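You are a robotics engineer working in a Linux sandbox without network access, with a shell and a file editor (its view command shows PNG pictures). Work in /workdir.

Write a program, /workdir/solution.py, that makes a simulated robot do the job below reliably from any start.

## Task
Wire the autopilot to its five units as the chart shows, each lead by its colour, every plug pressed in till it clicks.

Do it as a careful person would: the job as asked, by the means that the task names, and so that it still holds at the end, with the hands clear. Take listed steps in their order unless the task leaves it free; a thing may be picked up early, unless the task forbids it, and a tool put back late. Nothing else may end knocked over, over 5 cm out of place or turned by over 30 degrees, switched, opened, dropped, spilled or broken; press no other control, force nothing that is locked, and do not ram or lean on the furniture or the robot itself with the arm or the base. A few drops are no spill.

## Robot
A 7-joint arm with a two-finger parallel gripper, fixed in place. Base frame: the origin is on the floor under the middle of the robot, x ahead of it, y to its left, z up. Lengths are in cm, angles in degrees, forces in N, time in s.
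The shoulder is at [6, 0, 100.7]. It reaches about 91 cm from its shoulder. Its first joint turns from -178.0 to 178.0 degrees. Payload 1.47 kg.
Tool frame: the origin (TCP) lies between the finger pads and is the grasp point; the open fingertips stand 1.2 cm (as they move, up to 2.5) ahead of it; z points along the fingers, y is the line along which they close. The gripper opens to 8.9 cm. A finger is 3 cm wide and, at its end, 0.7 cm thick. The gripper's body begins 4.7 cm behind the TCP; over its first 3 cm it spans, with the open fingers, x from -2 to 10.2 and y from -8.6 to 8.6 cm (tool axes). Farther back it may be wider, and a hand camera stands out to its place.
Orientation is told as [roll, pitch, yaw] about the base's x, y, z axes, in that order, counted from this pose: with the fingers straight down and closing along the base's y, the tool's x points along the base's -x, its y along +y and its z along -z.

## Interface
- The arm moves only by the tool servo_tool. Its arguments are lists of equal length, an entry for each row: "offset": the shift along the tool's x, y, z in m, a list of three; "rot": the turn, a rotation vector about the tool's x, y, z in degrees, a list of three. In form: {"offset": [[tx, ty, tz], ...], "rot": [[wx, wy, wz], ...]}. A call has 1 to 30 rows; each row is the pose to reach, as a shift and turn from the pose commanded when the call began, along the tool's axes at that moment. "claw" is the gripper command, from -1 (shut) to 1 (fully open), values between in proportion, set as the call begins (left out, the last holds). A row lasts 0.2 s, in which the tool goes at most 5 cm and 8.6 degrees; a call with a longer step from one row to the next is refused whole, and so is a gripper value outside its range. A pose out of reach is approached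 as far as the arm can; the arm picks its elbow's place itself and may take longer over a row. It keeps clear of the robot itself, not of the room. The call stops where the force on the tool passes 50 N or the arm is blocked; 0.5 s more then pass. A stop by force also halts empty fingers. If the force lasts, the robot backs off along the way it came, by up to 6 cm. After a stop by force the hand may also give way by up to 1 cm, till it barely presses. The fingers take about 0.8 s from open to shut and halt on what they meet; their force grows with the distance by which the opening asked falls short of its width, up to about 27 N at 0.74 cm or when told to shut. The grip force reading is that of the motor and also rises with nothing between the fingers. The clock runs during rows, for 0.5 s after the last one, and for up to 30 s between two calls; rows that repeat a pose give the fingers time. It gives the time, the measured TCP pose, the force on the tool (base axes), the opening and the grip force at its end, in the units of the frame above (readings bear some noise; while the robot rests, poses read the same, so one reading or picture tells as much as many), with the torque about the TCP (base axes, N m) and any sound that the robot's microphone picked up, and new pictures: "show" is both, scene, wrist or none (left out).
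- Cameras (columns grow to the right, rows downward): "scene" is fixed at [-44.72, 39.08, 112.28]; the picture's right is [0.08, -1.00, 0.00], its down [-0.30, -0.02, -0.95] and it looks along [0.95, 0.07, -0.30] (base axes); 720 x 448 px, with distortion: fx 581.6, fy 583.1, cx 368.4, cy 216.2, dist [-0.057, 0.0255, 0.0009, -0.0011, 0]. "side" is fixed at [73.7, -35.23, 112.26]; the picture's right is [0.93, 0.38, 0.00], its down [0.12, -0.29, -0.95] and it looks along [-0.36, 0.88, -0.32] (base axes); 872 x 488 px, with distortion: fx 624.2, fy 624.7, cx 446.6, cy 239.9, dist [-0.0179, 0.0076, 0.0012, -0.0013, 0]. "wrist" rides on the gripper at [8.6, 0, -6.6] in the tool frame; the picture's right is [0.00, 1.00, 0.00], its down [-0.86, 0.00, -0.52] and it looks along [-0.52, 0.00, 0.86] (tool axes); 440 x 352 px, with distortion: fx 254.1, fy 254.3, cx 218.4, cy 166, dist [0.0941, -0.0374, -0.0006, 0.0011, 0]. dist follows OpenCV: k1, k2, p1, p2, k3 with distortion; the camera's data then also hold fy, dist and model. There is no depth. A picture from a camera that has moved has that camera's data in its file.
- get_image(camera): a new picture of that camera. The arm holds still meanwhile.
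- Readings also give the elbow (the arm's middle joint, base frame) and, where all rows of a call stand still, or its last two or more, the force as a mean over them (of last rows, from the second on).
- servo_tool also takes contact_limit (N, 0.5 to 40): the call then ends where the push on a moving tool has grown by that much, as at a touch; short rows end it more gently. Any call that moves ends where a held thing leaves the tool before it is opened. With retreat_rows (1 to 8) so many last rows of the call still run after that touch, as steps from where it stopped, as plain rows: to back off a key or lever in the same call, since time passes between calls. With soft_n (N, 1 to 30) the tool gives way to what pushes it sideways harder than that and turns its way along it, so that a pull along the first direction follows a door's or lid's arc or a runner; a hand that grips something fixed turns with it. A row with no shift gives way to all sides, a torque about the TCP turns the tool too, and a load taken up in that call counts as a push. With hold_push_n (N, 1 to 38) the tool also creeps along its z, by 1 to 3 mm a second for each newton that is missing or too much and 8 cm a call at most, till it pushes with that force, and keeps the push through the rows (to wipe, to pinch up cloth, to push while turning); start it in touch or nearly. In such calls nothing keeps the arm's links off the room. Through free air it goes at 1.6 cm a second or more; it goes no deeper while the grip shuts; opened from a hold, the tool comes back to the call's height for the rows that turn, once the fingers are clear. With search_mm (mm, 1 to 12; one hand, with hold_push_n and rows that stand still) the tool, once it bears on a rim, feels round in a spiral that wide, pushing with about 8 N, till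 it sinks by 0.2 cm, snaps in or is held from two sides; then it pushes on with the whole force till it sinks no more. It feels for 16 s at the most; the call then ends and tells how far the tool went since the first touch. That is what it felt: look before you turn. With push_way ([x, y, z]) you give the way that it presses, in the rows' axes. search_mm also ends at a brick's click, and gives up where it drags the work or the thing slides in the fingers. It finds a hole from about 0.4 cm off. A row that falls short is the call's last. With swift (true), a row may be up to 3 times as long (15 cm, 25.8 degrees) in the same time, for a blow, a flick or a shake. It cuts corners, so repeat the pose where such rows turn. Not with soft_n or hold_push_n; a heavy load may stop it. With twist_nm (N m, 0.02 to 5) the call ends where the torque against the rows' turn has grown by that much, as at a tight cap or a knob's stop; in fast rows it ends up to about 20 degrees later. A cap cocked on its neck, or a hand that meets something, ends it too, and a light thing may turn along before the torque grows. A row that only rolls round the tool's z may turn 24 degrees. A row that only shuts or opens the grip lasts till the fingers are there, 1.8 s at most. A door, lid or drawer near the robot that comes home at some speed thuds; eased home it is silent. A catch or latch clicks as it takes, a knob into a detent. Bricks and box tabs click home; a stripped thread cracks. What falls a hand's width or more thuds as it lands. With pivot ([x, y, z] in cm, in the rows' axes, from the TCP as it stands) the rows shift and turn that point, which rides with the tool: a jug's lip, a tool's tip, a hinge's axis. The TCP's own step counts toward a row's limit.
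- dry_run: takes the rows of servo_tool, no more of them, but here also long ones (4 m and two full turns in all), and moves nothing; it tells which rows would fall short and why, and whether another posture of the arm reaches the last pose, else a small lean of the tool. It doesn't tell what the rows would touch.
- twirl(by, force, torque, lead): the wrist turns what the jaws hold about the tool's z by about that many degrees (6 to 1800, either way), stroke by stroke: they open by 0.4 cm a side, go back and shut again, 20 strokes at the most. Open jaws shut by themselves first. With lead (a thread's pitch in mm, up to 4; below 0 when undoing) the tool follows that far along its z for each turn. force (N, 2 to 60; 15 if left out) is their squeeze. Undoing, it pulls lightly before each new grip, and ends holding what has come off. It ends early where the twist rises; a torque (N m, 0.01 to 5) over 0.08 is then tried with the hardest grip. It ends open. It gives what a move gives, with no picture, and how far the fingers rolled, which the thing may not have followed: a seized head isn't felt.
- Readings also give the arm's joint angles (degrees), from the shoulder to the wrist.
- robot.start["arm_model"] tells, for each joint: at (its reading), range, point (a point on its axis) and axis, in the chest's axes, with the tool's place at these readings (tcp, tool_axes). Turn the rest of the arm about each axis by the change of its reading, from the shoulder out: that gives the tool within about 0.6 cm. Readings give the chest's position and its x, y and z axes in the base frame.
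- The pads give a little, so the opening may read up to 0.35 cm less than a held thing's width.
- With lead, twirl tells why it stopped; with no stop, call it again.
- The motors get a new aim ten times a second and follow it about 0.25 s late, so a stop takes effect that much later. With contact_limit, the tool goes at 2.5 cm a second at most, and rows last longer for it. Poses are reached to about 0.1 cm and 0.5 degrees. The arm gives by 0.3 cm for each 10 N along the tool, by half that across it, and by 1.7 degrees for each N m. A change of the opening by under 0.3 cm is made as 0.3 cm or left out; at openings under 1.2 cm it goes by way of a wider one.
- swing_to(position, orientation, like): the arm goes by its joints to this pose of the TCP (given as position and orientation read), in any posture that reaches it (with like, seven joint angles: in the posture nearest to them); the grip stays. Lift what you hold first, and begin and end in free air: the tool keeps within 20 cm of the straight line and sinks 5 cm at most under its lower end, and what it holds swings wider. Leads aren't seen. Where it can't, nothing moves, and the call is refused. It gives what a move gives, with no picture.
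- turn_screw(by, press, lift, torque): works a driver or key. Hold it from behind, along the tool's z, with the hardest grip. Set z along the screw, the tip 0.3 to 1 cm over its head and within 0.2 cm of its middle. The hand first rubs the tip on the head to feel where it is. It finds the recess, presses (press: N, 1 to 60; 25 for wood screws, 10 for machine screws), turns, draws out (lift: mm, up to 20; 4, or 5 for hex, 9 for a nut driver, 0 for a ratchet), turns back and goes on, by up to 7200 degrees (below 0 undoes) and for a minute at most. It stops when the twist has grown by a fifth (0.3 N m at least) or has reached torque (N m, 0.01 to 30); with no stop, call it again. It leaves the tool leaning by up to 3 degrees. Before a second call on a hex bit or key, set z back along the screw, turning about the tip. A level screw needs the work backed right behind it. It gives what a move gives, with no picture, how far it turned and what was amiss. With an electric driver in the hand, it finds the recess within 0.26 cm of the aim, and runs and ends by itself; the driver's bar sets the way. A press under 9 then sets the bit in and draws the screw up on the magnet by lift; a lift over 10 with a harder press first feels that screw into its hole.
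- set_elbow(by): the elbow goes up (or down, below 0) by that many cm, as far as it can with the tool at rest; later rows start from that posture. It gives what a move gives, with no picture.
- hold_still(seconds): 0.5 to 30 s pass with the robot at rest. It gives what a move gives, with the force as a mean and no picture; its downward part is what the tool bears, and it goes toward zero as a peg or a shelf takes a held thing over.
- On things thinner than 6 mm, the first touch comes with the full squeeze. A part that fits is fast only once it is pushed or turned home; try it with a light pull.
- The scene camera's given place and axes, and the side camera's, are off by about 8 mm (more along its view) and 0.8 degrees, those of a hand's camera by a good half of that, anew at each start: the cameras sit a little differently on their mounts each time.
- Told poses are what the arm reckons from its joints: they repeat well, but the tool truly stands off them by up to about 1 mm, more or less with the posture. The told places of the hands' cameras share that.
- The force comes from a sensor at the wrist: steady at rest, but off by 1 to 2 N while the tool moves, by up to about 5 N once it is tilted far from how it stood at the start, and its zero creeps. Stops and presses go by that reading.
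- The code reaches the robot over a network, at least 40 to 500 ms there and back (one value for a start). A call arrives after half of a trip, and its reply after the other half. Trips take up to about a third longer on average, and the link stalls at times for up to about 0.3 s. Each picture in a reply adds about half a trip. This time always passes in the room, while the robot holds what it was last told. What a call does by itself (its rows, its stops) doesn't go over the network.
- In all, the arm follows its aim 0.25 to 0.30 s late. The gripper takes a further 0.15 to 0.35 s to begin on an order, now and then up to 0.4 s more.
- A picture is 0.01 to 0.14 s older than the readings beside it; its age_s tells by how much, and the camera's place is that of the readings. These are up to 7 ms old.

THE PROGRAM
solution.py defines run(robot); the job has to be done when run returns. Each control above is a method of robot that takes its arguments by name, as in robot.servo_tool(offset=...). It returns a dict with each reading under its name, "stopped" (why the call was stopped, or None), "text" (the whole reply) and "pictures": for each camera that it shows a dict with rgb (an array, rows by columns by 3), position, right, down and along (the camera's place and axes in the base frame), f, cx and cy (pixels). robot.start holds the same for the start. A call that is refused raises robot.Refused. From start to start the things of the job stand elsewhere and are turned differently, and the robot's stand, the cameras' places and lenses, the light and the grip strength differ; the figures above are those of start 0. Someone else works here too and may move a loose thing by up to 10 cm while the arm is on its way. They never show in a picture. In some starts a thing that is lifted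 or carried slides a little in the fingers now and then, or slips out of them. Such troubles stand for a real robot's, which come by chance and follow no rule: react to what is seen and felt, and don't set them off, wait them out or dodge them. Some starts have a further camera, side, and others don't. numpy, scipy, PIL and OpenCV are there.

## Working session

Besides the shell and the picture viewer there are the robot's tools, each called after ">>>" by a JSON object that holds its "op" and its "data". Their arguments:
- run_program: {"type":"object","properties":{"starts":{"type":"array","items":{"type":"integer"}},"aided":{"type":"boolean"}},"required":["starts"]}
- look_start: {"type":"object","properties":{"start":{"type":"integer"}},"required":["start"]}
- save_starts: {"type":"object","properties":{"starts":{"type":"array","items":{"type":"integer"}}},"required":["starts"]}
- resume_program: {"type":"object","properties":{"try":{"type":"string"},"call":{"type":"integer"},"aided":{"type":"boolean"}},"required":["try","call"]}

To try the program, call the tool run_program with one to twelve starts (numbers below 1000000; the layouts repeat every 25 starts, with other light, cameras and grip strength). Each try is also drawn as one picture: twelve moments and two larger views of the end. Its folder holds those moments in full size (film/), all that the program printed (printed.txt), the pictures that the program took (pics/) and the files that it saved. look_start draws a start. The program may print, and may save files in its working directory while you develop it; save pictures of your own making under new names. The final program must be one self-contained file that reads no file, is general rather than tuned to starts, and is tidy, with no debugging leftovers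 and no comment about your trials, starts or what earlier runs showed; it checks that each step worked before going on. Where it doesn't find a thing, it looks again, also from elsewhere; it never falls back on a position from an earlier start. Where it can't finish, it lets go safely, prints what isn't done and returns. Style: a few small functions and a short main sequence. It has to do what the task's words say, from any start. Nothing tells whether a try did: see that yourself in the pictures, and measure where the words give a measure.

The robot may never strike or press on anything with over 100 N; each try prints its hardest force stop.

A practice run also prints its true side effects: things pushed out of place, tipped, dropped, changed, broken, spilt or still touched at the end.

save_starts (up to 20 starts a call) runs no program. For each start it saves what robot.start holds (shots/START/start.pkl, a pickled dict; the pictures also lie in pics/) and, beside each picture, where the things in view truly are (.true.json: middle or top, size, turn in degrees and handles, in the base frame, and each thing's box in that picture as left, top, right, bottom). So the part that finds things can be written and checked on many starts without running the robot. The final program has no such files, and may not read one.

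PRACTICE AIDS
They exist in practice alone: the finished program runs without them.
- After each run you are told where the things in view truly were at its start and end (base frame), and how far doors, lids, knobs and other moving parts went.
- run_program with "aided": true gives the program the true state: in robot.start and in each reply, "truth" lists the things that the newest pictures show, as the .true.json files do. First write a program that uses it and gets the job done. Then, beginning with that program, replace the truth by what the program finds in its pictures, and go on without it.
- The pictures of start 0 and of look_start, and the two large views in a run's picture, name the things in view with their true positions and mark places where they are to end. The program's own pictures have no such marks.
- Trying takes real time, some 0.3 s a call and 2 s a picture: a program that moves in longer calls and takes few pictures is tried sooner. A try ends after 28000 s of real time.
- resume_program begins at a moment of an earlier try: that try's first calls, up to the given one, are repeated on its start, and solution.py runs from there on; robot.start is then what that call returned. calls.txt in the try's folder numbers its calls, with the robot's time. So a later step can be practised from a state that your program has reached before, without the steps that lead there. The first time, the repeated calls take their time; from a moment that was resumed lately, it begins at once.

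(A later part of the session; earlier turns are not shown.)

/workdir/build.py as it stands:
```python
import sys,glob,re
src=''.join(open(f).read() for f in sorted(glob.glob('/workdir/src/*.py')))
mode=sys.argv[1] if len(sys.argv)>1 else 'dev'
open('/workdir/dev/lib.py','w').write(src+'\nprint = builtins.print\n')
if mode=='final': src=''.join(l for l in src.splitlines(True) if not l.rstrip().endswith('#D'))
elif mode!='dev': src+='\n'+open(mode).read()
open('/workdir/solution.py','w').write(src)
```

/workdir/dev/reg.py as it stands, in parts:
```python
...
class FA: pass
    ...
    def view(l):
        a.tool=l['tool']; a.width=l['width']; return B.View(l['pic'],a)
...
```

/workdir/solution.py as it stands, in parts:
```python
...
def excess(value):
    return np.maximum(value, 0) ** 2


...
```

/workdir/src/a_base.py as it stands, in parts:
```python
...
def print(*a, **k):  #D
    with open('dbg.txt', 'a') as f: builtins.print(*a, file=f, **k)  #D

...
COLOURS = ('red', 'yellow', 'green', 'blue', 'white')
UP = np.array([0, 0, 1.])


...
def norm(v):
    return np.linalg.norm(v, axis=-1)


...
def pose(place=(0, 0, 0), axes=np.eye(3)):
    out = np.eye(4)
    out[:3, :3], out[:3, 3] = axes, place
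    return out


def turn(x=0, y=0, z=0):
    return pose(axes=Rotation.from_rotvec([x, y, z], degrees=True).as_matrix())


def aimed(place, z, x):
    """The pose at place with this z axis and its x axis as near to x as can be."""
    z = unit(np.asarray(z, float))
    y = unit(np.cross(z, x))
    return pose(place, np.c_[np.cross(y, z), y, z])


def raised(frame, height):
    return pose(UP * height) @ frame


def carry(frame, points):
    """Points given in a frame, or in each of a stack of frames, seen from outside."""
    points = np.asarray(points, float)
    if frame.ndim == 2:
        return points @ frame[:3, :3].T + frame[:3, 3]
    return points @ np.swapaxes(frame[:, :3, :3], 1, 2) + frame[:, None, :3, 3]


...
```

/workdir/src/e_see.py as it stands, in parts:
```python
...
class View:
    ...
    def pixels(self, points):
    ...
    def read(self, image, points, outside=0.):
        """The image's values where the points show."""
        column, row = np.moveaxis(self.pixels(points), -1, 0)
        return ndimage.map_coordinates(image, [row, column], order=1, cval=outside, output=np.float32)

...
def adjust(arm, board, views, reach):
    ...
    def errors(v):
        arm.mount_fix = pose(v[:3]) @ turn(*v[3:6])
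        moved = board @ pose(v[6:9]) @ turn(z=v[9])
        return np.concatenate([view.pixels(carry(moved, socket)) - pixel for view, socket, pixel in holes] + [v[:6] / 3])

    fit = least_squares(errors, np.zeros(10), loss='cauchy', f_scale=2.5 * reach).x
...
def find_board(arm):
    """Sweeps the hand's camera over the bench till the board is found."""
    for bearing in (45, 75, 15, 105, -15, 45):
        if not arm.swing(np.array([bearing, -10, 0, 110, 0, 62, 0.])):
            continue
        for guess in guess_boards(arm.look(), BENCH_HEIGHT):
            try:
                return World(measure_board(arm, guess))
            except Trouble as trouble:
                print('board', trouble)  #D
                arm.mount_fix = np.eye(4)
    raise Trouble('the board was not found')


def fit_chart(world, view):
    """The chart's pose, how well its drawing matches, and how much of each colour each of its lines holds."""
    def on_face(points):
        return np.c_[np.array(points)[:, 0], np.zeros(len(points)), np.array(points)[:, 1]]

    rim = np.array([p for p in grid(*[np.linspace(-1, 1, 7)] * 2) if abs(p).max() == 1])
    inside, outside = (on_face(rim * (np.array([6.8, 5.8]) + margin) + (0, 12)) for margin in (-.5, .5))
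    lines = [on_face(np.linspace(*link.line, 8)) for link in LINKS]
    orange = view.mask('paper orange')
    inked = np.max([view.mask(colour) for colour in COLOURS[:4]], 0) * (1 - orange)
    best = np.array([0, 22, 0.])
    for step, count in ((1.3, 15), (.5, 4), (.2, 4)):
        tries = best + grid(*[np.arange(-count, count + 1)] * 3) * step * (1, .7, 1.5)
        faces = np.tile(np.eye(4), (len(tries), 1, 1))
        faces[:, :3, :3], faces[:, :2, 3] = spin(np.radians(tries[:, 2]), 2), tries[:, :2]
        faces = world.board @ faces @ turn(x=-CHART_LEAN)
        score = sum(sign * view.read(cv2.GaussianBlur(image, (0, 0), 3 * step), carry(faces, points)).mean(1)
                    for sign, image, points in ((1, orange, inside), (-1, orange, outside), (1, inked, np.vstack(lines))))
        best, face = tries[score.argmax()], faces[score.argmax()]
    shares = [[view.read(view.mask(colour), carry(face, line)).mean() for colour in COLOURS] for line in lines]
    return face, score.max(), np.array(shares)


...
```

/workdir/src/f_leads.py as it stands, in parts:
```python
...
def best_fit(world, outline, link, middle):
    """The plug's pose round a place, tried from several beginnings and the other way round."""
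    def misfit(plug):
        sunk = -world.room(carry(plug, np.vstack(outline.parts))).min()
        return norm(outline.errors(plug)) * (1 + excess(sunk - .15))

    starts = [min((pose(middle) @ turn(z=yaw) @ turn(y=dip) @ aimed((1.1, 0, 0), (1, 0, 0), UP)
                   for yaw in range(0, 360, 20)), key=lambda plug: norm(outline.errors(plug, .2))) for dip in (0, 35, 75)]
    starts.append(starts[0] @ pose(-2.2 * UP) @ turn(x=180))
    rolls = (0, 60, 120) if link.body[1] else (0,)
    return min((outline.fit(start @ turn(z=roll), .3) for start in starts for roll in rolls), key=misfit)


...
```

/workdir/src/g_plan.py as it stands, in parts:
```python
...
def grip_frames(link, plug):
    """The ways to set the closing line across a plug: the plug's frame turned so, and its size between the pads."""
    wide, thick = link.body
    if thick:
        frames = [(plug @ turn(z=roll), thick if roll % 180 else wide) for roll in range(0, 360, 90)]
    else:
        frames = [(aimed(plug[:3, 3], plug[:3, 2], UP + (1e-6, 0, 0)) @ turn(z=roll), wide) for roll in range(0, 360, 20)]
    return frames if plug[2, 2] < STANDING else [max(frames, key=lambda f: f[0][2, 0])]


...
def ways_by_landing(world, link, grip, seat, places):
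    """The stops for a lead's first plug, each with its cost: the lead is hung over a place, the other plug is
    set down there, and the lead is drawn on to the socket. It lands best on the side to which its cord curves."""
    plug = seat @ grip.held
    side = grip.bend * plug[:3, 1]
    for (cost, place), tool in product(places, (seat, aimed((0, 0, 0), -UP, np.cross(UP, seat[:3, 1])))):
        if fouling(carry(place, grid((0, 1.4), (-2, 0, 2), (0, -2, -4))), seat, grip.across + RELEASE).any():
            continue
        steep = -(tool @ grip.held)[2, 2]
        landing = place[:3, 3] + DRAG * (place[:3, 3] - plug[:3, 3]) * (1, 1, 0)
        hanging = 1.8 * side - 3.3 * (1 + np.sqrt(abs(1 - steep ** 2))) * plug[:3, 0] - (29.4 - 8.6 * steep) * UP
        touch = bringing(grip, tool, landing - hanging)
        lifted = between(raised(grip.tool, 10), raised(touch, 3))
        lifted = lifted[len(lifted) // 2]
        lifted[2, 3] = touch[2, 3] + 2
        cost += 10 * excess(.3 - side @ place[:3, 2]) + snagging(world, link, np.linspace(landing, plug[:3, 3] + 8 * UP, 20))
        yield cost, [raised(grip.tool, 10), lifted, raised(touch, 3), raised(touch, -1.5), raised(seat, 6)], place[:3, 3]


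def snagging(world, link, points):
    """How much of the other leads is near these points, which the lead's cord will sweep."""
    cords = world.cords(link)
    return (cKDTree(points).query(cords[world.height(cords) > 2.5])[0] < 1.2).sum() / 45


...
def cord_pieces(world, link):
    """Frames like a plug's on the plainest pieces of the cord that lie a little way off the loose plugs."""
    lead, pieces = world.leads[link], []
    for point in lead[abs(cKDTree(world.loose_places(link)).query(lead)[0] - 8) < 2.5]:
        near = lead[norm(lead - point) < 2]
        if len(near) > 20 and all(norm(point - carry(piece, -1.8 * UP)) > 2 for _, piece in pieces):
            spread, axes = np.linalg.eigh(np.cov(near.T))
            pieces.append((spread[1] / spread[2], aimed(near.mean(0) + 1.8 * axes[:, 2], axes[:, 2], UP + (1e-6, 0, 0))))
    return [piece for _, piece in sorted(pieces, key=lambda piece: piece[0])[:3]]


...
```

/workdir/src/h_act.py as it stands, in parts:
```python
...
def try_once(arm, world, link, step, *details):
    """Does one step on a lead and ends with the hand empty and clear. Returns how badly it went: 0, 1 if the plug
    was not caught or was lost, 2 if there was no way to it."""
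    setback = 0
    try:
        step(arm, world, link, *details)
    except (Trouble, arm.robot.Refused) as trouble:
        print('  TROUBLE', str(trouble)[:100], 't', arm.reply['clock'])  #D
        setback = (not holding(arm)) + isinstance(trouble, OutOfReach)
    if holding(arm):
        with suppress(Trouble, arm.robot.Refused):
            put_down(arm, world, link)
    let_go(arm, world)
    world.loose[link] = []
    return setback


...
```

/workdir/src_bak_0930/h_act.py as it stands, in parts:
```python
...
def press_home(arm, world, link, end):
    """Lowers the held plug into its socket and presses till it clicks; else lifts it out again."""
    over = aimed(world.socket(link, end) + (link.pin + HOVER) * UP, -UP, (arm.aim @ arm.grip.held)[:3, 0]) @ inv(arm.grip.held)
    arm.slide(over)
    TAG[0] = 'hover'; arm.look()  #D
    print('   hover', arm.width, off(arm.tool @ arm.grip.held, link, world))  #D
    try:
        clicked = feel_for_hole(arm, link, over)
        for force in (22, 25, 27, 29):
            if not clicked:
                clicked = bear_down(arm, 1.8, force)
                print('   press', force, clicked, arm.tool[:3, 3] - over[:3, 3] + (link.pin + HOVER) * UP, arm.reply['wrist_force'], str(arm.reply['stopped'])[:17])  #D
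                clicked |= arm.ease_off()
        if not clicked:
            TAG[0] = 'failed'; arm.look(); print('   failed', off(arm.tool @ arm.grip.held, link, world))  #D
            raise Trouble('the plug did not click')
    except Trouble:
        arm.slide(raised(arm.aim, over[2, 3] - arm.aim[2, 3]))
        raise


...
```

```bash
cd /workdir; python3 - <<'EOF'
def sub(p,old,new):
    s=open(p).read(); assert s.count(old)==1,(p,old,s.count(old)); open(p,'w').write(s.replace(old,new))
sub('src/e_see.py','''        return np.concatenate([view.pixels(carry(moved, socket)) - pixel for view, socket, pixel in holes] + [v[:6] / 3])
''','''        return np.hstack([view.pixels(carry(moved, socket)) - pixel for view, socket, pixel in holes] + [v[:6] / 3])
''')
sub('src/e_see.py','''    best = np.array([0, 22, 0.])
''','''    best, marks = np.array([0, 22, 0.]), ((1, orange, inside), (-1, orange, outside), (1, inked, np.vstack(lines)))
''')
sub('src/e_see.py','''for sign, image, points in ((1, orange, inside), (-1, orange, outside), (1, inked, np.vstack(lines))))''','''for sign, image, points in marks)''')
sub('src/e_see.py','''            except Trouble as trouble:
                print('board', trouble)  #D
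''','''            except Trouble:
''')
sub('src/f_leads.py','''    starts = [min((pose(middle) @ turn(z=yaw) @ turn(y=dip) @ aimed((1.1, 0, 0), (1, 0, 0), UP)
                   for yaw in range(0, 360, 20)), key=lambda plug: norm(outline.errors(plug, .2))) for dip in (0, 35, 75)]
''','''    lying = aimed((1.1, 0, 0), (1, 0, 0), UP)
    starts = [min((pose(middle) @ turn(z=yaw) @ turn(y=dip) @ lying for yaw in range(0, 360, 20)),
                  key=lambda plug: norm(outline.errors(plug, .2))) for dip in (0, 35, 75)]
''')
sub('src/g_plan.py','''        frames = [(aimed(plug[:3, 3], plug[:3, 2], UP + (1e-6, 0, 0)) @ turn(z=roll), wide) for roll in range(0, 360, 20)]
''','''        frames = [(aimed(plug[:3, 3], plug[:3, 2], NEARLY_UP) @ turn(z=roll), wide) for roll in range(0, 360, 20)]
''')
sub('src/g_plan.py','''axes[:, 2], UP + (1e-6, 0, 0))))''','''axes[:, 2], NEARLY_UP)))''')
sub('src/a_base.py','''UP = np.array([0, 0, 1.])
''','''UP, NEARLY_UP = np.array([0, 0, 1.]), np.array([1e-6, 0, 1])
''')
sub('src/g_plan.py','''        cost += 10 * excess(.3 - side @ place[:3, 2]) + snagging(world, link, np.linspace(landing, plug[:3, 3] + 8 * UP, 20))
        yield cost, [raised(grip.tool, 10), lifted, raised(touch, 3), raised(touch, -1.5), raised(seat, 6)], place[:3, 3]
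''','''        stops = [raised(grip.tool, 10), lifted, raised(touch, 3), raised(touch, -1.5), raised(seat, 6)]
        cost += snagging(world, link, np.linspace(landing, plug[:3, 3] + 8 * UP, 20))
        yield cost + 10 * excess(.3 - side @ place[:3, 2]), stops, place[:3, 3]
''')
sub('src/h_act.py','''        print('  TROUBLE', str(trouble)[:100], 't', arm.reply['clock'])  #D
''','''        print('  TROUBLE', str(trouble)[:100], 't', arm.reply['clock'])  #D
        print(f'{link.name}: {trouble}')
''')
EOF
python3 build.py final; awk 'length>120{print FILENAME":"FNR": "length}' solution.py; python3 -c "import solution"; cp -r src src_bak_1345; cp solution.py final_a.py
```

```text
(no output)
```

>>> {"op": "run_program", "data": {"starts": [301,303,304,306,309,310,311,313,314,315,319,320]}}

```text
start 301: the program ran to its end; ended at 1363 s after 802 calls; force stops 0; side effects: none; picture: runs/051_start301/film.png
truly, at the start (base frame, cm): red lead middle [4.5, 57.8, 73.3]; red plug middle [10.7, 51.2, 73.6], turned -123.0 degrees; red plug middle [13.1, 54.9, 73.6], turned -123.0 degrees; blue lead middle [14.9, 62.9, 73.3]; blue plug middle [19.6, 55.2, 73.6], turned -134.0 degrees; blue plug middle [22.7, 58.4, 73.6], turned -134.0 degrees; yellow lead middle [18.9, 70.5, 73.3]; yellow plug middle [23.5, 62.5, 73.6], turned -136.0 degrees; yellow plug middle [26.7, 65.6, 73.6], turned -136.0 degrees; green lead middle [66.5, 18.0, 73.3]; green plug middle [58.1, 21.8, 73.6], turned 52.0 degrees; green plug middle [60.8, 25.3, 73.6], turned 52.0 degrees; white lead middle [59.8, 11.8, 73.3]; white plug middle [51.1, 14.7, 73.6], turned 58.0 degrees; white plug middle [53.4, 18.5, 73.6], turned 58.0 degrees
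truly, at the end (base frame, cm): red lead middle [28.5, 44.2, 81.2]; red plug middle [30.3, 39.1, 77.0], turned 169.0 degrees; red plug middle [22.0, 46.0, 76.8], turned 57.0 degrees; blue lead middle [33.6, 47.8, 83.2]; blue plug middle [33.6, 42.4, 77.0], turned 134.0 degrees; blue plug middle [27.7, 51.7, 76.7], turned 135.0 degrees; yellow lead middle [39.0, 44.7, 84.3]; yellow plug middle [36.6, 39.4, 76.8], turned 134.0 degrees; yellow plug middle [41.0, 43.7, 76.9], turned 135.0 degrees; green lead middle [45.7, 36.2, 81.8]; green plug middle [39.5, 36.4, 76.8], turned -128.0 degrees; green plug middle [48.9, 30.5, 76.8], turned 164.0 degrees; white lead middle [41.3, 31.7, 80.1]; white plug middle [36.3, 33.1, 76.8], turned -158.0 degrees; white plug middle [43.2, 24.8, 76.4], turned 165.0 degrees; wiring chart middle [50.7, 58.9, 87.5], turned -39.0 degrees
RADIO: the plug did not click
All five leads are wired.

start 303: the program ran to its end; ended at 1335 s after 626 calls; force stops 0; side effects: none; picture: runs/051_start303/film.png
truly, at the start (base frame, cm): red lead middle [5.0, 53.4, 73.3]; red plug middle [10.0, 45.9, 73.6], turned -132.0 degrees; red plug middle [12.9, 49.2, 73.6], turned -132.0 degrees; blue lead middle [15.1, 55.9, 73.3]; blue plug middle [19.5, 48.0, 73.6], turned -137.0 degrees; blue plug middle [22.6, 51.0, 73.6], turned -138.0 degrees; yellow lead middle [17.2, 63.0, 73.3]; yellow plug middle [23.9, 56.8, 73.6], turned -120.0 degrees; yellow plug middle [25.8, 60.0, 73.6], turned -121.0 degrees; green lead middle [66.0, 15.6, 73.3]; green plug middle [57.4, 19.0, 73.6], turned 55.0 degrees; green plug middle [60.0, 22.6, 73.6], turned 55.0 degrees; white lead middle [61.5, 10.1, 73.3]; white plug middle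 [52.3, 11.0, 73.6], turned 71.0 degrees; white plug middle [53.7, 15.2, 73.6], turned 71.0 degrees; wiring chart middle [54.4, 47.0, 87.5], turned -46.0 degrees
truly, at the end (base frame, cm): red lead middle [28.5, 34.8, 79.5]; red plug middle [30.3, 32.0, 77.0], turned 133.0 degrees; red plug middle [22.0, 39.0, 76.8], turned 44.0 degrees; blue lead middle [33.4, 41.3, 82.4]; blue plug middle [33.6, 35.2, 77.1], turned 135.0 degrees; blue plug middle [27.6, 44.6, 76.7], turned 134.0 degrees; yellow lead middle [42.0, 35.1, 84.0]; yellow plug middle [41.0, 36.7, 76.9], turned 135.0 degrees; yellow plug middle [36.5, 32.3, 76.9], turned 136.0 degrees; green lead middle [45.7, 29.2, 81.5]; green plug middle [39.5, 29.3, 76.8], turned -110.0 degrees; green plug middle [48.9, 23.4, 76.8], turned 171.0 degrees; white lead middle [40.7, 24.5, 79.1]; white plug middle [36.3, 26.1, 76.8], turned -158.0 degrees; white plug middle [43.2, 17.8, 76.4], turned 169.0 degrees; wiring chart middle [54.4, 47.0, 87.5], turned -46.0 degrees
All five leads are wired.

start 304: the program ran to its end; ended at 2024 s after 940 calls; force stops 0; side effects: none; picture: runs/051_start304/film.png
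truly, at the start (base frame, cm): red lead middle [14.3, 49.3, 73.3]; red plug middle [19.4, 41.9, 73.6], turned -132.0 degrees; red plug middle [22.3, 45.2, 73.6], turned -132.0 degrees; blue lead middle [19.1, 58.6, 73.3]; blue plug middle [23.3, 50.7, 73.6], turned -138.0 degrees; blue plug middle [26.6, 53.6, 73.6], turned -138.0 degrees; yellow lead middle [31.8, 66.9, 73.3]; yellow plug middle [34.2, 58.0, 73.6], turned -151.0 degrees; yellow plug middle [38.0, 60.2, 73.6], turned -151.0 degrees; green lead middle [73.9, 16.2, 73.3]; green plug middle [64.7, 16.8, 73.6], turned 73.0 degrees; green plug middle [66.0, 21.0, 73.6], turned 73.0 degrees; white lead middle [65.4, 7.1, 73.3]; white plug middle [56.8, 10.4, 73.6], turned 55.0 degrees; white plug middle [59.3, 14.1, 73.6], turned 55.0 degrees
truly, at the end (base frame, cm): red lead middle [35.4, 38.2, 81.8]; red plug middle [37.4, 32.0, 77.0], turned 158.0 degrees; red plug middle [29.1, 38.9, 76.9], turned 52.0 degrees; blue lead middle [39.0, 40.4, 83.6]; blue plug middle [40.6, 35.3, 77.1], turned 135.0 degrees; blue plug middle [34.7, 44.6, 76.7], turned 136.0 degrees; yellow lead middle [49.5, 34.9, 83.2]; yellow plug middle [48.0, 36.7, 76.9], turned 135.0 degrees; yellow plug middle [43.6, 32.3, 76.9], turned 135.0 degrees; green lead middle [52.8, 28.7, 82.6]; green plug middle [55.9, 23.4, 76.8], turned 166.0 degrees; green plug middle [46.6, 29.3, 76.8], turned 7.0 degrees; white lead middle [47.9, 23.4, 81.5]; white plug middle [43.4, 26.1, 76.8], turned 97.0 degrees; white plug middle [50.3, 17.8, 76.4], turned 83.0 degrees; wiring chart middle [64.1, 39.0, 87.5], turned -48.0 degrees
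BUZZER: the plug did not click
BUZZER: the plug is not where it was seen
BUZZER: the plug did not click
BUZZER: the plug is not where it was seen
All five leads are wired.

start 306: the program ran to its end; ended at 2580 s after 1471 calls; force stops 0; side effects: none; picture: runs/051_start306/film.png
truly, at the start (base frame, cm): red lead middle [12.0, 57.9, 73.3]; red plug middle [17.0, 50.4, 73.6], turned -133.0 degrees; red plug middle [19.9, 53.6, 73.6], turned -133.0 degrees; blue lead middle [20.6, 64.3, 73.3]; blue plug middle [25.2, 56.5, 73.6], turned -135.0 degrees; blue plug middle [28.3, 59.6, 73.6], turned -135.0 degrees; yellow lead middle [29.5, 74.4, 73.3]; yellow plug middle [31.4, 65.4, 73.6], turned -154.0 degrees; yellow plug middle [35.3, 67.3, 73.6], turned -154.0 degrees; green lead middle [74.1, 18.7, 73.3]; green plug middle [66.8, 24.2, 73.6], turned 39.0 degrees; green plug middle [70.2, 27.0, 73.6], turned 39.0 degrees; white lead middle [63.6, 10.0, 73.3]; white plug middle [55.1, 13.3, 73.6], turned 55.0 degrees; white plug middle [57.5, 16.9, 73.6], turned 55.0 degrees
truly, at the end (base frame, cm): red lead middle [35.7, 44.7, 81.7]; red plug middle [37.4, 39.1, 77.0], turned 173.0 degrees; red plug middle [29.1, 46.0, 76.8], turned 89.0 degrees; blue lead middle [40.1, 48.6, 82.9]; blue plug middle [40.6, 42.3, 77.1], turned 135.0 degrees; blue plug middle [34.7, 51.7, 76.7], turned 134.0 degrees; yellow lead middle [48.9, 41.7, 79.7]; yellow plug middle [48.0, 43.8, 76.9], turned 135.0 degrees; yellow plug middle [43.6, 39.4, 76.9], turned -44.0 degrees; green lead middle [51.6, 32.3, 81.1]; green plug middle [46.6, 36.4, 76.8], turned -37.0 degrees; green plug middle [55.9, 30.5, 76.8], turned -139.0 degrees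; white lead middle [48.3, 31.2, 78.4]; white plug middle [43.4, 33.2, 76.8], turned 170.0 degrees; white plug middle [50.3, 24.8, 76.4], turned 170.0 degrees; wiring chart middle [55.6, 63.4, 87.5], turned -49.0 degrees
PWR: the arm was stopped: the held thing left the tool; the commanded pose is now the measured one
HEIGHT: the plug did not click
HEIGHT: the plug did not click
HEIGHT: the grip missed the plug
HEIGHT: the plug did not click
HEIGHT: the plug did not click
HEIGHT: the plug is not where it was seen
HEIGHT: the grip missed the plug
HEIGHT: the plug is not where it was seen
All five leads are wired.

start 309: the program ran to its end; ended at 1369 s after 701 calls; force stops 0; side effects: none; picture: runs/051_start309/film.png
truly, at the start (base frame, cm): red lead middle [9.2, 58.7, 73.3]; red plug middle [13.1, 50.6, 73.6], turned -141.0 degrees; red plug middle [16.5, 53.4, 73.6], turned -141.0 degrees; blue lead middle [17.0, 60.0, 73.3]; blue plug middle [22.2, 52.6, 73.6], turned -130.0 degrees; blue plug middle [25.1, 56.0, 73.6], turned -130.0 degrees; yellow lead middle [22.8, 66.4, 73.3]; yellow plug middle [27.5, 58.5, 73.6], turned -135.0 degrees; yellow plug middle [30.6, 61.6, 73.6], turned -135.0 degrees; green lead middle [65.0, 13.2, 73.3]; green plug middle [57.2, 18.1, 73.6], turned 44.0 degrees; green plug middle [60.3, 21.2, 73.6], turned 44.0 degrees; white lead middle [56.0, 5.3, 73.3]; white plug middle [50.4, 12.6, 73.6], turned 24.0 degrees; white plug middle [54.4, 14.4, 73.6], turned 24.0 degrees
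truly, at the end (base frame, cm): red lead middle [32.6, 40.4, 80.7]; red plug middle [33.9, 35.5, 77.0], turned 174.0 degrees; red plug middle [25.5, 42.5, 76.8], turned 88.0 degrees; blue lead middle [36.7, 45.0, 82.8]; blue plug middle [37.1, 38.8, 77.1], turned 135.0 degrees; blue plug middle [31.2, 48.2, 76.7], turned 134.0 degrees; yellow lead middle [45.8, 37.8, 81.3]; yellow plug middle [44.5, 40.2, 76.9], turned 135.0 degrees; yellow plug middle [40.1, 35.8, 76.9], turned -45.0 degrees; green lead middle [48.8, 32.1, 82.4]; green plug middle [43.1, 32.9, 76.8], turned -144.0 degrees; green plug middle [52.4, 26.9, 76.8], turned 167.0 degrees; white lead middle [46.4, 27.4, 81.3]; white plug middle [39.8, 29.6, 76.9], turned -140.0 degrees; white plug middle [46.7, 21.3, 76.4], turned -165.0 degrees; wiring chart middle [51.9, 55.3, 87.5], turned -43.0 degrees
BUZZER: the plug did not click
All five leads are wired.

start 310: the program ran to its end; ended at 1925 s after 964 calls; force stops 0; side effects: none; picture: runs/051_start310/film.png
truly, at the start (base frame, cm): red lead middle [8.2, 49.1, 73.3]; red plug middle [13.4, 41.7, 73.6], turned -131.0 degrees; red plug middle [16.3, 45.0, 73.6], turned -131.0 degrees; blue lead middle [13.7, 54.5, 73.3]; blue plug middle [19.7, 47.8, 73.6], turned -123.0 degrees; blue plug middle [22.1, 51.5, 73.6], turned -123.0 degrees; yellow lead middle [35.3, 64.3, 73.3]; yellow plug middle [36.1, 55.1, 73.6], turned -161.0 degrees; yellow plug middle [40.3, 56.5, 73.6], turned -161.0 degrees; green lead middle [60.5, 7.0, 73.6]; green plug middle [56.2, 15.2, 73.6], turned 15.0 degrees; green plug middle [60.5, 16.1, 73.6], turned 14.0 degrees; white lead middle [58.3, 6.7, 73.3]; white plug middle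 [49.2, 6.2, 73.6], turned 77.0 degrees; white plug middle [49.9, 10.8, 73.6], turned 78.0 degrees
truly, at the end (base frame, cm): red lead middle [28.6, 37.3, 81.1]; red plug middle [30.3, 32.0, 77.0], turned 171.0 degrees; red plug middle [22.0, 39.0, 76.8], turned 71.0 degrees; blue lead middle [33.9, 41.1, 80.2]; blue plug middle [33.6, 35.3, 77.1], turned 134.0 degrees; blue plug middle [27.6, 44.6, 76.7], turned 134.0 degrees; yellow lead middle [41.1, 37.2, 83.6]; yellow plug middle [36.6, 32.3, 76.9], turned 135.0 degrees; yellow plug middle [41.0, 36.7, 76.9], turned 135.0 degrees; green lead middle [45.6, 29.2, 81.6]; green plug middle [39.5, 29.3, 76.8], turned -115.0 degrees; green plug middle [48.8, 23.4, 76.8], turned -166.0 degrees; white lead middle [39.7, 24.5, 79.1]; white plug middle [36.3, 26.1, 76.8], turned -156.0 degrees; white plug middle [43.2, 17.7, 76.4], turned -166.0 degrees; wiring chart middle [60.6, 37.8, 87.5], turned -52.0 degrees
RADIO: the arm was stopped: the held thing left the tool; the commanded pose is now the measured one
RADIO: the plug did not click
All five leads are wired.

start 311: the program ran to its end; ended at 1843 s after 1038 calls; force stops 0; side effects: none; picture: runs/051_start311/film.png
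truly, at the start (base frame, cm): red lead middle [14.0, 55.8, 73.3]; red plug middle [20.4, 49.4, 73.6], turned -121.0 degrees; red plug middle [22.7, 53.2, 73.6], turned -121.0 degrees; blue lead middle [21.6, 64.1, 73.3]; blue plug middle [26.0, 56.2, 73.6], turned -136.0 degrees; blue plug middle [29.2, 59.2, 73.6], turned -136.0 degrees; yellow lead middle [28.4, 63.5, 73.3]; yellow plug middle [34.9, 56.7, 73.6], turned -107.0 degrees; yellow plug middle [36.2, 60.9, 73.6], turned -107.0 degrees; green lead middle [77.3, 19.5, 73.3]; green plug middle [72.8, 27.6, 73.6], turned 15.0 degrees; green plug middle [77.1, 28.7, 73.6], turned 15.0 degrees; white lead middle [63.2, 6.1, 73.3]; white plug middle [58.6, 14.1, 73.6], turned 17.0 degrees; white plug middle [62.8, 15.3, 73.6], turned 17.0 degrees; wiring chart middle [59.1, 57.4, 87.5], turned -51.0 degrees
truly, at the end (base frame, cm): red lead middle [39.2, 40.7, 81.9]; red plug middle [40.9, 35.5, 77.0], turned 173.0 degrees; red plug middle [32.6, 42.5, 76.8], turned 93.0 degrees; blue lead middle [44.7, 44.7, 81.9]; blue plug middle [44.2, 38.8, 77.0], turned 135.0 degrees; blue plug middle [38.3, 48.1, 76.7], turned 135.0 degrees; yellow lead middle [53.6, 36.3, 80.1]; yellow plug middle [51.5, 40.2, 76.9], turned 135.0 degrees; yellow plug middle [47.2, 35.8, 76.9], turned 135.0 degrees; green lead middle [55.5, 32.0, 80.6]; green plug middle [59.5, 26.9, 76.8], turned -161.0 degrees; green plug middle [50.1, 32.9, 76.8], turned -41.0 degrees; white lead middle [52.5, 27.9, 81.2]; white plug middle [46.9, 29.6, 76.8], turned 173.0 degrees; white plug middle [53.8, 21.3, 76.4], turned -176.0 degrees; wiring chart middle [59.1, 57.4, 87.5], turned -51.0 degrees
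RADIO: the plug did not click
RADIO: the plug did not click
All five leads are wired.

start 313: the program ran to its end; ended at 1746 s after 853 calls; force stops 0; side effects: none; picture: runs/051_start313/film.png
truly, at the start (base frame, cm): red lead middle [8.0, 38.8, 73.3]; red plug middle [14.2, 32.2, 73.6], turned -123.0 degrees; red plug middle [16.6, 35.9, 73.6], turned -123.0 degrees; blue lead middle [16.3, 45.4, 73.3]; blue plug middle [22.1, 38.5, 73.6], turned -126.0 degrees; blue plug middle [24.6, 42.1, 73.6], turned -126.0 degrees; yellow lead middle [21.1, 54.3, 73.3]; yellow plug middle [26.4, 46.8, 73.6], turned -130.0 degrees; yellow plug middle [29.3, 50.2, 73.6], turned -130.0 degrees; green lead middle [67.4, -1.3, 73.3]; green plug middle [58.8, 2.0, 73.6], turned 56.0 degrees; green plug middle [61.3, 5.6, 73.6], turned 56.0 degrees; white lead middle [57.8, -5.6, 73.3]; white plug middle [50.2, -0.3, 73.6], turned 42.0 degrees; white plug middle [53.5, 2.6, 73.6], turned 42.0 degrees; wiring chart middle [56.3, 37.2, 87.5], turned -51.0 degrees
truly, at the end (base frame, cm): red lead middle [29.5, 27.2, 81.0]; red plug middle [33.9, 21.4, 77.0], turned 38.0 degrees; red plug middle [25.5, 28.4, 76.8], turned 59.0 degrees; blue lead middle [35.4, 27.1, 79.2]; blue plug middle [37.3, 24.7, 77.1], turned -45.0 degrees; blue plug middle [31.2, 34.0, 76.7], turned 135.0 degrees; yellow lead middle [45.5, 24.2, 83.0]; yellow plug middle [44.5, 26.1, 76.9], turned 135.0 degrees; yellow plug middle [40.1, 21.7, 76.9], turned -45.0 degrees; green lead middle [49.3, 18.5, 82.0]; green plug middle [43.1, 18.7, 76.8], turned -128.0 degrees; green plug middle [52.4, 12.8, 76.8], turned 149.0 degrees; white lead middle [45.4, 13.8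, 80.9]; white plug middle [39.8, 15.5, 76.8], turned -171.0 degrees; white plug middle [46.7, 7.1, 76.4], turned 149.0 degrees; wiring chart middle [56.3, 37.2, 87.5], turned -51.0 degrees
RADIO: the plug did not click
RADIO: the plug did not click
HEIGHT: the arm was stopped: the held thing left the tool; the commanded pose is now the measured one
BUZZER: the arm was stopped: the held thing left the tool; the commanded pose is now the measured one
All five leads are wired.

start 314: the program ran to its end; ended at 3863 s after 1739 calls; force stops 0; side effects: none; picture: runs/051_start314/film.png
truly, at the start (base frame, cm): red lead middle [11.1, 46.5, 73.3]; red plug middle [15.3, 38.5, 73.6], turned -138.0 degrees; red plug middle [18.6, 41.5, 73.6], turned -138.0 degrees; blue lead middle [16.4, 55.7, 73.3]; blue plug middle [20.3, 47.6, 73.6], turned -140.0 degrees; blue plug middle [23.7, 50.4, 73.6], turned -140.0 degrees; yellow lead middle [23.1, 64.5, 73.3]; yellow plug middle [26.8, 56.1, 73.6], turned -142.0 degrees; yellow plug middle [30.2, 58.9, 73.6], turned -142.0 degrees; green lead middle [67.4, 9.1, 73.3]; green plug middle [58.6, 11.9, 73.6], turned 59.0 degrees; green plug middle [60.9, 15.7, 73.6], turned 59.0 degrees; white lead middle [59.1, 0.7, 73.3]; white plug middle [50.7, 4.6, 73.6], turned 51.0 degrees; white plug middle [53.5, 8.1, 73.6], turned 51.0 degrees; wiring chart middle [55.2, 41.4, 87.5], turned -46.0 degrees
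truly, at the end (base frame, cm): red lead middle [31.7, 32.5, 78.7]; red plug middle [33.9, 28.5, 77.0], turned -177.0 degrees; red plug middle [25.5, 35.4, 76.8], turned 101.0 degrees; blue lead middle [37.0, 37.6, 82.7]; blue plug middle [37.1, 31.8, 77.1], turned 135.0 degrees; blue plug middle [31.1, 41.0, 76.7], turned 136.0 degrees; yellow lead middle [45.4, 31.9, 79.0]; yellow plug middle [44.5, 33.2, 76.9], turned 135.0 degrees; yellow plug middle [40.1, 28.8, 76.9], turned 136.0 degrees; green lead middle [49.4, 25.5, 81.7]; green plug middle [43.1, 25.8, 76.8], turned -125.0 degrees; green plug middle [52.4, 19.9, 76.8], turned 172.0 degrees; white lead middle [43.9, 19.9, 77.7]; white plug middle [46.7, 14.2, 76.4], turned -37.0 degrees; white plug middle [39.8, 22.5, 76.8], turned 65.0 degrees; wiring chart middle [55.2, 41.4, 87.5], turned -46.0 degrees
RADIO: the plug did not click
PWR: the plug did not click
BUZZER: the arm was stopped: the held thing left the tool; the commanded pose is now the measured one
BUZZER: the plug is not where it was seen
PWR: the grip missed the plug
PWR: the grip missed the plug
PWR: the grip missed the plug
Not wired: HEIGHT, PWR, GPS

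start 315: the program ran to its end; ended at 1240 s after 686 calls; force stops 0; side effects: none; picture: runs/051_start315/film.png
truly, at the start (base frame, cm): red lead middle [25.1, 52.1, 73.3]; red plug middle [26.2, 43.2, 73.6], turned -159.0 degrees; red plug middle [30.3, 44.7, 73.6], turned -159.0 degrees; blue lead middle [28.1, 58.4, 73.3]; blue plug middle [31.8, 50.2, 73.6], turned -141.0 degrees; blue plug middle [35.2, 53.0, 73.6], turned -141.0 degrees; yellow lead middle [40.8, 67.0, 73.3]; yellow plug middle [45.4, 59.1, 73.6], turned -135.0 degrees; yellow plug middle [48.6, 62.2, 73.6], turned -135.0 degrees; green lead middle [80.8, 9.0, 73.3]; green plug middle [73.6, 14.8, 73.6], turned 38.0 degrees; green plug middle [77.1, 17.5, 73.6], turned 38.0 degrees; white lead middle [66.9, -0.4, 73.3]; white plug middle [61.3, 6.9, 73.6], turned 24.0 degrees; white plug middle [65.4, 8.7, 73.6], turned 24.0 degrees; wiring chart middle [69.6, 39.3, 87.5], turned -46.0 degrees
truly, at the end (base frame, cm): red lead middle [42.9, 37.4, 81.0]; red plug middle [44.5, 32.0, 77.0], turned 173.0 degrees; red plug middle [36.1, 39.0, 76.8], turned 89.0 degrees; blue lead middle [47.6, 41.0, 82.9]; blue plug middle [47.7, 35.3, 77.1], turned 134.0 degrees; blue plug middle [41.8, 44.6, 76.7], turned 135.0 degrees; yellow lead middle [56.6, 35.2, 83.1]; yellow plug middle [55.1, 36.7, 76.9], turned 135.0 degrees; yellow plug middle [50.7, 32.3, 76.9], turned 135.0 degrees; green lead middle [58.6, 23.5, 80.5]; green plug middle [53.7, 29.3, 76.8], turned -170.0 degrees; green plug middle [63.0, 23.4, 76.8], turned 121.0 degrees; white lead middle [56.2, 24.3, 81.3]; white plug middle [50.4, 26.1, 76.8], turned -172.0 degrees; white plug middle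 [57.3, 17.7, 76.4], turned 151.0 degrees; wiring chart middle [69.6, 39.3, 87.5], turned -46.0 degrees
All five leads are wired.

start 319: the program ran to its end; ended at 2046 s after 1162 calls; force stops 0; side effects: none; picture: runs/051_start319/film.png
truly, at the start (base frame, cm): red lead middle [18.3, 54.1, 73.3]; red plug middle [23.7, 46.8, 73.6], turned -130.0 degrees; red plug middle [26.5, 50.2, 73.6], turned -130.0 degrees; blue lead middle [28.6, 55.9, 73.3]; blue plug middle [33.4, 48.3, 73.6], turned -133.0 degrees; blue plug middle [36.5, 51.5, 73.6], turned -133.0 degrees; yellow lead middle [38.3, 62.2, 73.3]; yellow plug middle [45.8, 56.8, 73.6], turned -112.0 degrees; yellow plug middle [47.4, 60.8, 73.6], turned -112.0 degrees; green lead middle [82.0, 14.1, 73.3]; green plug middle [72.8, 14.3, 73.6], turned 75.0 degrees; green plug middle [73.9, 18.5, 73.6], turned 75.0 degrees; white lead middle [76.1, 3.0, 73.3]; white plug middle [67.3, 5.6, 73.6], turned 60.0 degrees; white plug middle [69.5, 9.4, 73.6], turned 60.0 degrees; wiring chart middle [73.7, 42.6, 87.5], turned -51.0 degrees
truly, at the end (base frame, cm): red lead middle [40.3, 32.9, 80.7]; red plug middle [44.5, 32.0, 77.1], turned -144.0 degrees; red plug middle [36.1, 38.9, 76.9], turned 59.0 degrees; blue lead middle [48.0, 41.9, 81.2]; blue plug middle [47.7, 35.3, 77.0], turned 135.0 degrees; blue plug middle [41.8, 44.6, 76.6], turned 135.0 degrees; yellow lead middle [55.5, 35.8, 84.3]; yellow plug middle [55.1, 36.7, 76.9], turned 135.0 degrees; yellow plug middle [50.7, 32.3, 76.9], turned 135.0 degrees; green lead middle [59.9, 28.3, 83.0]; green plug middle [63.0, 23.4, 76.8], turned -38.0 degrees; green plug middle [53.7, 29.3, 76.8], turned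 8.0 degrees; white lead middle [55.4, 22.7, 78.0]; white plug middle [57.3, 17.7, 76.4], turned -127.0 degrees; white plug middle [50.4, 26.1, 76.8], turned 54.0 degrees; wiring chart middle [73.7, 42.6, 87.5], turned -51.0 degrees
PWR: the plug did not click
BUZZER: the plug did not click
BUZZER: the plug did not click
All five leads are wired.

start 320: the program ran to its end; ended at 1169 s after 646 calls; force stops 0; side effects: none; picture: runs/051_start320/film.png
truly, at the start (base frame, cm): red lead middle [12.4, 59.3, 73.3]; red plug middle [16.5, 51.3, 73.6], turned -139.0 degrees; red plug middle [19.8, 54.2, 73.6], turned -139.0 degrees; blue lead middle [21.7, 63.4, 73.3]; blue plug middle [26.3, 55.6, 73.6], turned -135.0 degrees; blue plug middle [29.4, 58.7, 73.6], turned -135.0 degrees; yellow lead middle [24.2, 71.0, 73.3]; yellow plug middle [30.3, 64.1, 73.6], turned -124.0 degrees; yellow plug middle [32.8, 67.8, 73.6], turned -124.0 degrees; green lead middle [74.2, 22.5, 73.3]; green plug middle [65.2, 24.6, 73.6], turned 63.0 degrees; green plug middle [67.2, 28.5, 73.6], turned 63.0 degrees; white lead middle [62.9, 13.2, 73.3]; white plug middle [55.6, 18.8, 73.6], turned 39.0 degrees; white plug middle [59.1, 21.6, 73.6], turned 39.0 degrees
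truly, at the end (base frame, cm): red lead middle [35.6, 44.6, 81.7]; red plug middle [37.4, 39.1, 77.0], turned 158.0 degrees; red plug middle [29.1, 46.0, 76.8], turned 92.0 degrees; blue lead middle [40.2, 48.4, 82.8]; blue plug middle [40.6, 42.3, 77.1], turned 135.0 degrees; blue plug middle [34.7, 51.6, 76.7], turned 134.0 degrees; yellow lead middle [45.3, 45.6, 82.8]; yellow plug middle [43.7, 39.4, 76.9], turned 136.0 degrees; yellow plug middle [48.0, 43.8, 76.9], turned 135.0 degrees; green lead middle [50.1, 35.3, 80.0]; green plug middle [55.9, 30.5, 76.8], turned 164.0 degrees; green plug middle [46.6, 36.4, 76.8], turned -50.0 degrees; white lead middle [48.9, 31.5, 81.1]; white plug middle [43.3, 33.1, 76.8], turned 171.0 degrees; white plug middle [50.3, 24.8, 76.4], turned 168.0 degrees; wiring chart middle [56.0, 59.0, 87.5], turned -45.0 degrees
All five leads are wired.
```

```bash
cd /workdir; python3 build.py
```

```text
(no output)
```

>>> {"op": "run_program", "data": {"starts": [314,306,311,313,319,304], "aided": true}}

```text
start 314: the program ran to its end; ended at 5884 s after 2757 calls; force stops 1, the hardest at 55 N; side effects: none; picture: runs/052_start314/film.png
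truly, at the start (base frame, cm): red lead middle [11.1, 46.5, 73.3]; red plug middle [15.3, 38.5, 73.6], turned -138.0 degrees; red plug middle [18.6, 41.5, 73.6], turned -138.0 degrees; blue lead middle [16.4, 55.7, 73.3]; blue plug middle [20.3, 47.6, 73.6], turned -140.0 degrees; blue plug middle [23.7, 50.4, 73.6], turned -140.0 degrees; yellow lead middle [23.1, 64.5, 73.3]; yellow plug middle [26.8, 56.1, 73.6], turned -142.0 degrees; yellow plug middle [30.2, 58.9, 73.6], turned -142.0 degrees; green lead middle [67.4, 9.1, 73.3]; green plug middle [58.6, 11.9, 73.6], turned 59.0 degrees; green plug middle [60.9, 15.7, 73.6], turned 59.0 degrees; white lead middle [59.1, 0.7, 73.3]; white plug middle [50.7, 4.6, 73.6], turned 51.0 degrees; white plug middle [53.5, 8.1, 73.6], turned 51.0 degrees; wiring chart middle [55.2, 41.4, 87.5], turned -46.0 degrees
truly, at the end (base frame, cm): red lead middle [30.9, 32.7, 78.1]; red plug middle [33.9, 28.5, 77.0], turned 129.0 degrees; red plug middle [25.5, 35.4, 76.8], turned 71.0 degrees; blue lead middle [36.6, 37.9, 82.8]; blue plug middle [37.1, 31.8, 77.1], turned 135.0 degrees; blue plug middle [31.2, 41.0, 76.7], turned 135.0 degrees; yellow lead middle [45.7, 31.1, 78.7]; yellow plug middle [44.5, 33.2, 76.9], turned 135.0 degrees; yellow plug middle [40.1, 28.7, 76.9], turned 135.0 degrees; green lead middle [51.8, 2.2, 73.0]; green plug middle [54.7, 12.9, 73.6], turned -87.0 degrees; green plug middle [52.6, -4.3, 63.2], turned 115.0 degrees; white lead middle [40.9, 16.3, 79.2]; white plug middle [46.7, 14.2, 76.4], turned 29.0 degrees; white plug middle [39.8, 22.5, 76.8], turned -35.0 degrees; wiring chart middle [56.3, 40.6, 87.5], turned -46.0 degrees

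start 306: the program ran to its end; ended at 1276 s after 761 calls; force stops 0; side effects: none; picture: runs/052_start306/film.png
truly, at the start (base frame, cm): red lead middle [12.0, 57.9, 73.3]; red plug middle [17.0, 50.4, 73.6], turned -133.0 degrees; red plug middle [19.9, 53.6, 73.6], turned -133.0 degrees; blue lead middle [20.6, 64.3, 73.3]; blue plug middle [25.2, 56.5, 73.6], turned -135.0 degrees; blue plug middle [28.3, 59.6, 73.6], turned -135.0 degrees; yellow lead middle [29.5, 74.4, 73.3]; yellow plug middle [31.4, 65.4, 73.6], turned -154.0 degrees; yellow plug middle [35.3, 67.3, 73.6], turned -154.0 degrees; green lead middle [74.1, 18.7, 73.3]; green plug middle [66.8, 24.2, 73.6], turned 39.0 degrees; green plug middle [70.2, 27.0, 73.6], turned 39.0 degrees; white lead middle [63.6, 10.0, 73.3]; white plug middle [55.1, 13.3, 73.6], turned 55.0 degrees; white plug middle [57.5, 16.9, 73.6], turned 55.0 degrees
truly, at the end (base frame, cm): red lead middle [35.8, 44.3, 81.3]; red plug middle [37.4, 39.1, 77.0], turned 172.0 degrees; red plug middle [29.0, 46.1, 76.8], turned 87.0 degrees; blue lead middle [40.0, 48.5, 83.0]; blue plug middle [40.6, 42.3, 77.1], turned 134.0 degrees; blue plug middle [34.7, 51.7, 76.7], turned 135.0 degrees; yellow lead middle [45.0, 45.2, 83.6]; yellow plug middle [43.6, 39.4, 76.9], turned 136.0 degrees; yellow plug middle [48.0, 43.8, 76.9], turned 135.0 degrees; green lead middle [53.3, 35.6, 82.3]; green plug middle [55.9, 30.5, 76.8], turned 168.0 degrees; green plug middle [46.6, 36.4, 76.8], turned 115.0 degrees; white lead middle [48.9, 31.5, 81.1]; white plug middle [43.3, 33.1, 76.8], turned 171.0 degrees; white plug middle [50.3, 24.8, 76.4], turned 168.0 degrees; wiring chart middle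 [55.6, 63.4, 87.5], turned -49.0 degrees

start 311: the program ran to its end; ended at 1284 s after 703 calls; force stops 0; side effects: none; picture: runs/052_start311/film.png
truly, at the start (base frame, cm): red lead middle [14.0, 55.8, 73.3]; red plug middle [20.4, 49.4, 73.6], turned -121.0 degrees; red plug middle [22.7, 53.2, 73.6], turned -121.0 degrees; blue lead middle [21.6, 64.1, 73.3]; blue plug middle [26.0, 56.2, 73.6], turned -136.0 degrees; blue plug middle [29.2, 59.2, 73.6], turned -136.0 degrees; yellow lead middle [28.4, 63.5, 73.3]; yellow plug middle [34.9, 56.7, 73.6], turned -107.0 degrees; yellow plug middle [36.2, 60.9, 73.6], turned -107.0 degrees; green lead middle [77.3, 19.5, 73.3]; green plug middle [72.8, 27.6, 73.6], turned 15.0 degrees; green plug middle [77.1, 28.7, 73.6], turned 15.0 degrees; white lead middle [63.2, 6.1, 73.3]; white plug middle [58.6, 14.1, 73.6], turned 17.0 degrees; white plug middle [62.8, 15.3, 73.6], turned 17.0 degrees; wiring chart middle [59.1, 57.4, 87.5], turned -51.0 degrees
truly, at the end (base frame, cm): red lead middle [39.4, 40.7, 81.5]; red plug middle [41.0, 35.5, 77.0], turned 173.0 degrees; red plug middle [32.6, 42.5, 76.8], turned 88.0 degrees; blue lead middle [43.8, 45.0, 82.8]; blue plug middle [44.2, 38.8, 77.0], turned 135.0 degrees; blue plug middle [38.3, 48.1, 76.7], turned 135.0 degrees; yellow lead middle [53.3, 35.7, 81.8]; yellow plug middle [51.5, 40.2, 76.9], turned 136.0 degrees; yellow plug middle [47.1, 35.9, 76.9], turned 134.0 degrees; green lead middle [57.1, 32.0, 82.5]; green plug middle [59.5, 26.9, 76.8], turned 167.0 degrees; green plug middle [50.1, 32.9, 76.8], turned 98.0 degrees; white lead middle [52.5, 27.9, 81.0]; white plug middle [46.9, 29.6, 76.8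], turned 173.0 degrees; white plug middle [53.8, 21.3, 76.4], turned -178.0 degrees; wiring chart middle [59.1, 57.4, 87.5], turned -51.0 degrees

start 313: the program ran to its end; ended at 1578 s after 809 calls; force stops 0; side effects: none; picture: runs/052_start313/film.png
truly, at the start (base frame, cm): red lead middle [8.0, 38.8, 73.3]; red plug middle [14.2, 32.2, 73.6], turned -123.0 degrees; red plug middle [16.6, 35.9, 73.6], turned -123.0 degrees; blue lead middle [16.3, 45.4, 73.3]; blue plug middle [22.1, 38.5, 73.6], turned -126.0 degrees; blue plug middle [24.6, 42.1, 73.6], turned -126.0 degrees; yellow lead middle [21.1, 54.3, 73.3]; yellow plug middle [26.4, 46.8, 73.6], turned -130.0 degrees; yellow plug middle [29.3, 50.2, 73.6], turned -130.0 degrees; green lead middle [67.4, -1.3, 73.3]; green plug middle [58.8, 2.0, 73.6], turned 56.0 degrees; green plug middle [61.3, 5.6, 73.6], turned 56.0 degrees; white lead middle [57.8, -5.6, 73.3]; white plug middle [50.2, -0.3, 73.6], turned 42.0 degrees; white plug middle [53.5, 2.6, 73.6], turned 42.0 degrees; wiring chart middle [56.3, 37.2, 87.5], turned -51.0 degrees
truly, at the end (base frame, cm): red lead middle [29.3, 27.1, 81.2]; red plug middle [33.9, 21.4, 77.0], turned 38.0 degrees; red plug middle [25.5, 28.4, 76.8], turned 60.0 degrees; blue lead middle [34.9, 29.4, 78.1]; blue plug middle [37.1, 24.8, 77.1], turned 136.0 degrees; blue plug middle [31.2, 34.0, 76.7], turned 134.0 degrees; yellow lead middle [46.1, 25.2, 82.5]; yellow plug middle [44.5, 26.1, 76.9], turned 135.0 degrees; yellow plug middle [40.1, 21.7, 76.9], turned 134.0 degrees; green lead middle [48.6, 18.4, 81.9]; green plug middle [43.1, 18.7, 76.8], turned -129.0 degrees; green plug middle [52.4, 12.8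, 76.8], turned -178.0 degrees; white lead middle [46.6, 12.9, 81.4]; white plug middle [39.8, 15.5, 76.8], turned -173.0 degrees; white plug middle [46.7, 7.1, 76.4], turned 150.0 degrees; wiring chart middle [56.3, 37.2, 87.5], turned -51.0 degrees

start 319: the program ran to its end; ended at 1594 s after 914 calls; force stops 0; side effects: none; picture: runs/052_start319/film.png
truly, at the start (base frame, cm): red lead middle [18.3, 54.1, 73.3]; red plug middle [23.7, 46.8, 73.6], turned -130.0 degrees; red plug middle [26.5, 50.2, 73.6], turned -130.0 degrees; blue lead middle [28.6, 55.9, 73.3]; blue plug middle [33.4, 48.3, 73.6], turned -133.0 degrees; blue plug middle [36.5, 51.5, 73.6], turned -133.0 degrees; yellow lead middle [38.3, 62.2, 73.3]; yellow plug middle [45.8, 56.8, 73.6], turned -112.0 degrees; yellow plug middle [47.4, 60.8, 73.6], turned -112.0 degrees; green lead middle [82.0, 14.1, 73.3]; green plug middle [72.8, 14.3, 73.6], turned 75.0 degrees; green plug middle [73.9, 18.5, 73.6], turned 75.0 degrees; white lead middle [76.1, 3.0, 73.3]; white plug middle [67.3, 5.6, 73.6], turned 60.0 degrees; white plug middle [69.5, 9.4, 73.6], turned 60.0 degrees; wiring chart middle [73.7, 42.6, 87.5], turned -51.0 degrees
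truly, at the end (base frame, cm): red lead middle [42.9, 37.3, 80.8]; red plug middle [44.5, 32.0, 77.0], turned 173.0 degrees; red plug middle [36.1, 39.0, 76.8], turned 58.0 degrees; blue lead middle [47.9, 41.4, 81.8]; blue plug middle [47.7, 35.3, 77.0], turned 135.0 degrees; blue plug middle [41.8, 44.6, 76.6], turned 134.0 degrees; yellow lead middle [53.7, 36.4, 84.9]; yellow plug middle [55.1, 36.7, 76.9], turned 135.0 degrees; yellow plug middle [50.7, 32.3, 76.9], turned 135.0 degrees; green lead middle [60.4, 29.8, 82.4]; green plug middle [63.0, 23.4, 76.8], turned -173.0 degrees; green plug middle [53.7, 29.3, 76.8], turned -129.0 degrees; white lead middle [52.5, 23.5, 79.4]; white plug middle [57.3, 17.8, 76.4], turned 146.0 degrees; white plug middle [50.4, 26.1, 76.8], turned -53.0 degrees; wiring chart middle [73.7, 42.6, 87.5], turned -51.0 degrees

start 304: the program ran to its end; ended at 1495 s after 703 calls; force stops 0; side effects: none; picture: runs/052_start304/film.png
truly, at the start (base frame, cm): red lead middle [14.3, 49.3, 73.3]; red plug middle [19.4, 41.9, 73.6], turned -132.0 degrees; red plug middle [22.3, 45.2, 73.6], turned -132.0 degrees; blue lead middle [19.1, 58.6, 73.3]; blue plug middle [23.3, 50.7, 73.6], turned -138.0 degrees; blue plug middle [26.6, 53.6, 73.6], turned -138.0 degrees; yellow lead middle [31.8, 66.9, 73.3]; yellow plug middle [34.2, 58.0, 73.6], turned -151.0 degrees; yellow plug middle [38.0, 60.2, 73.6], turned -151.0 degrees; green lead middle [73.9, 16.2, 73.3]; green plug middle [64.7, 16.8, 73.6], turned 73.0 degrees; green plug middle [66.0, 21.0, 73.6], turned 73.0 degrees; white lead middle [65.4, 7.1, 73.3]; white plug middle [56.8, 10.4, 73.6], turned 55.0 degrees; white plug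 middle [59.3, 14.1, 73.6], turned 55.0 degrees
truly, at the end (base frame, cm): red lead middle [36.0, 36.9, 80.6]; red plug middle [37.4, 32.0, 77.0], turned -157.0 degrees; red plug middle [29.1, 39.0, 76.8], turned 76.0 degrees; blue lead middle [40.6, 40.9, 83.3]; blue plug middle [40.6, 35.3, 77.1], turned 135.0 degrees; blue plug middle [34.7, 44.6, 76.7], turned 135.0 degrees; yellow lead middle [49.6, 34.9, 83.2]; yellow plug middle [48.0, 36.7, 76.9], turned 135.0 degrees; yellow plug middle [43.6, 32.3, 76.9], turned 135.0 degrees; green lead middle [53.0, 28.4, 82.8]; green plug middle [55.9, 23.4, 76.8], turned 164.0 degrees; green plug middle [46.6, 29.3, 76.8], turned 49.0 degrees; white lead middle [50.4, 23.3, 81.1]; white plug middle [43.3, 26.1, 76.8], turned -173.0 degrees; white plug middle [50.3, 17.8, 76.4], turned 149.0 degrees; wiring chart middle [64.1, 39.0, 87.5], turned -48.0 degrees
```

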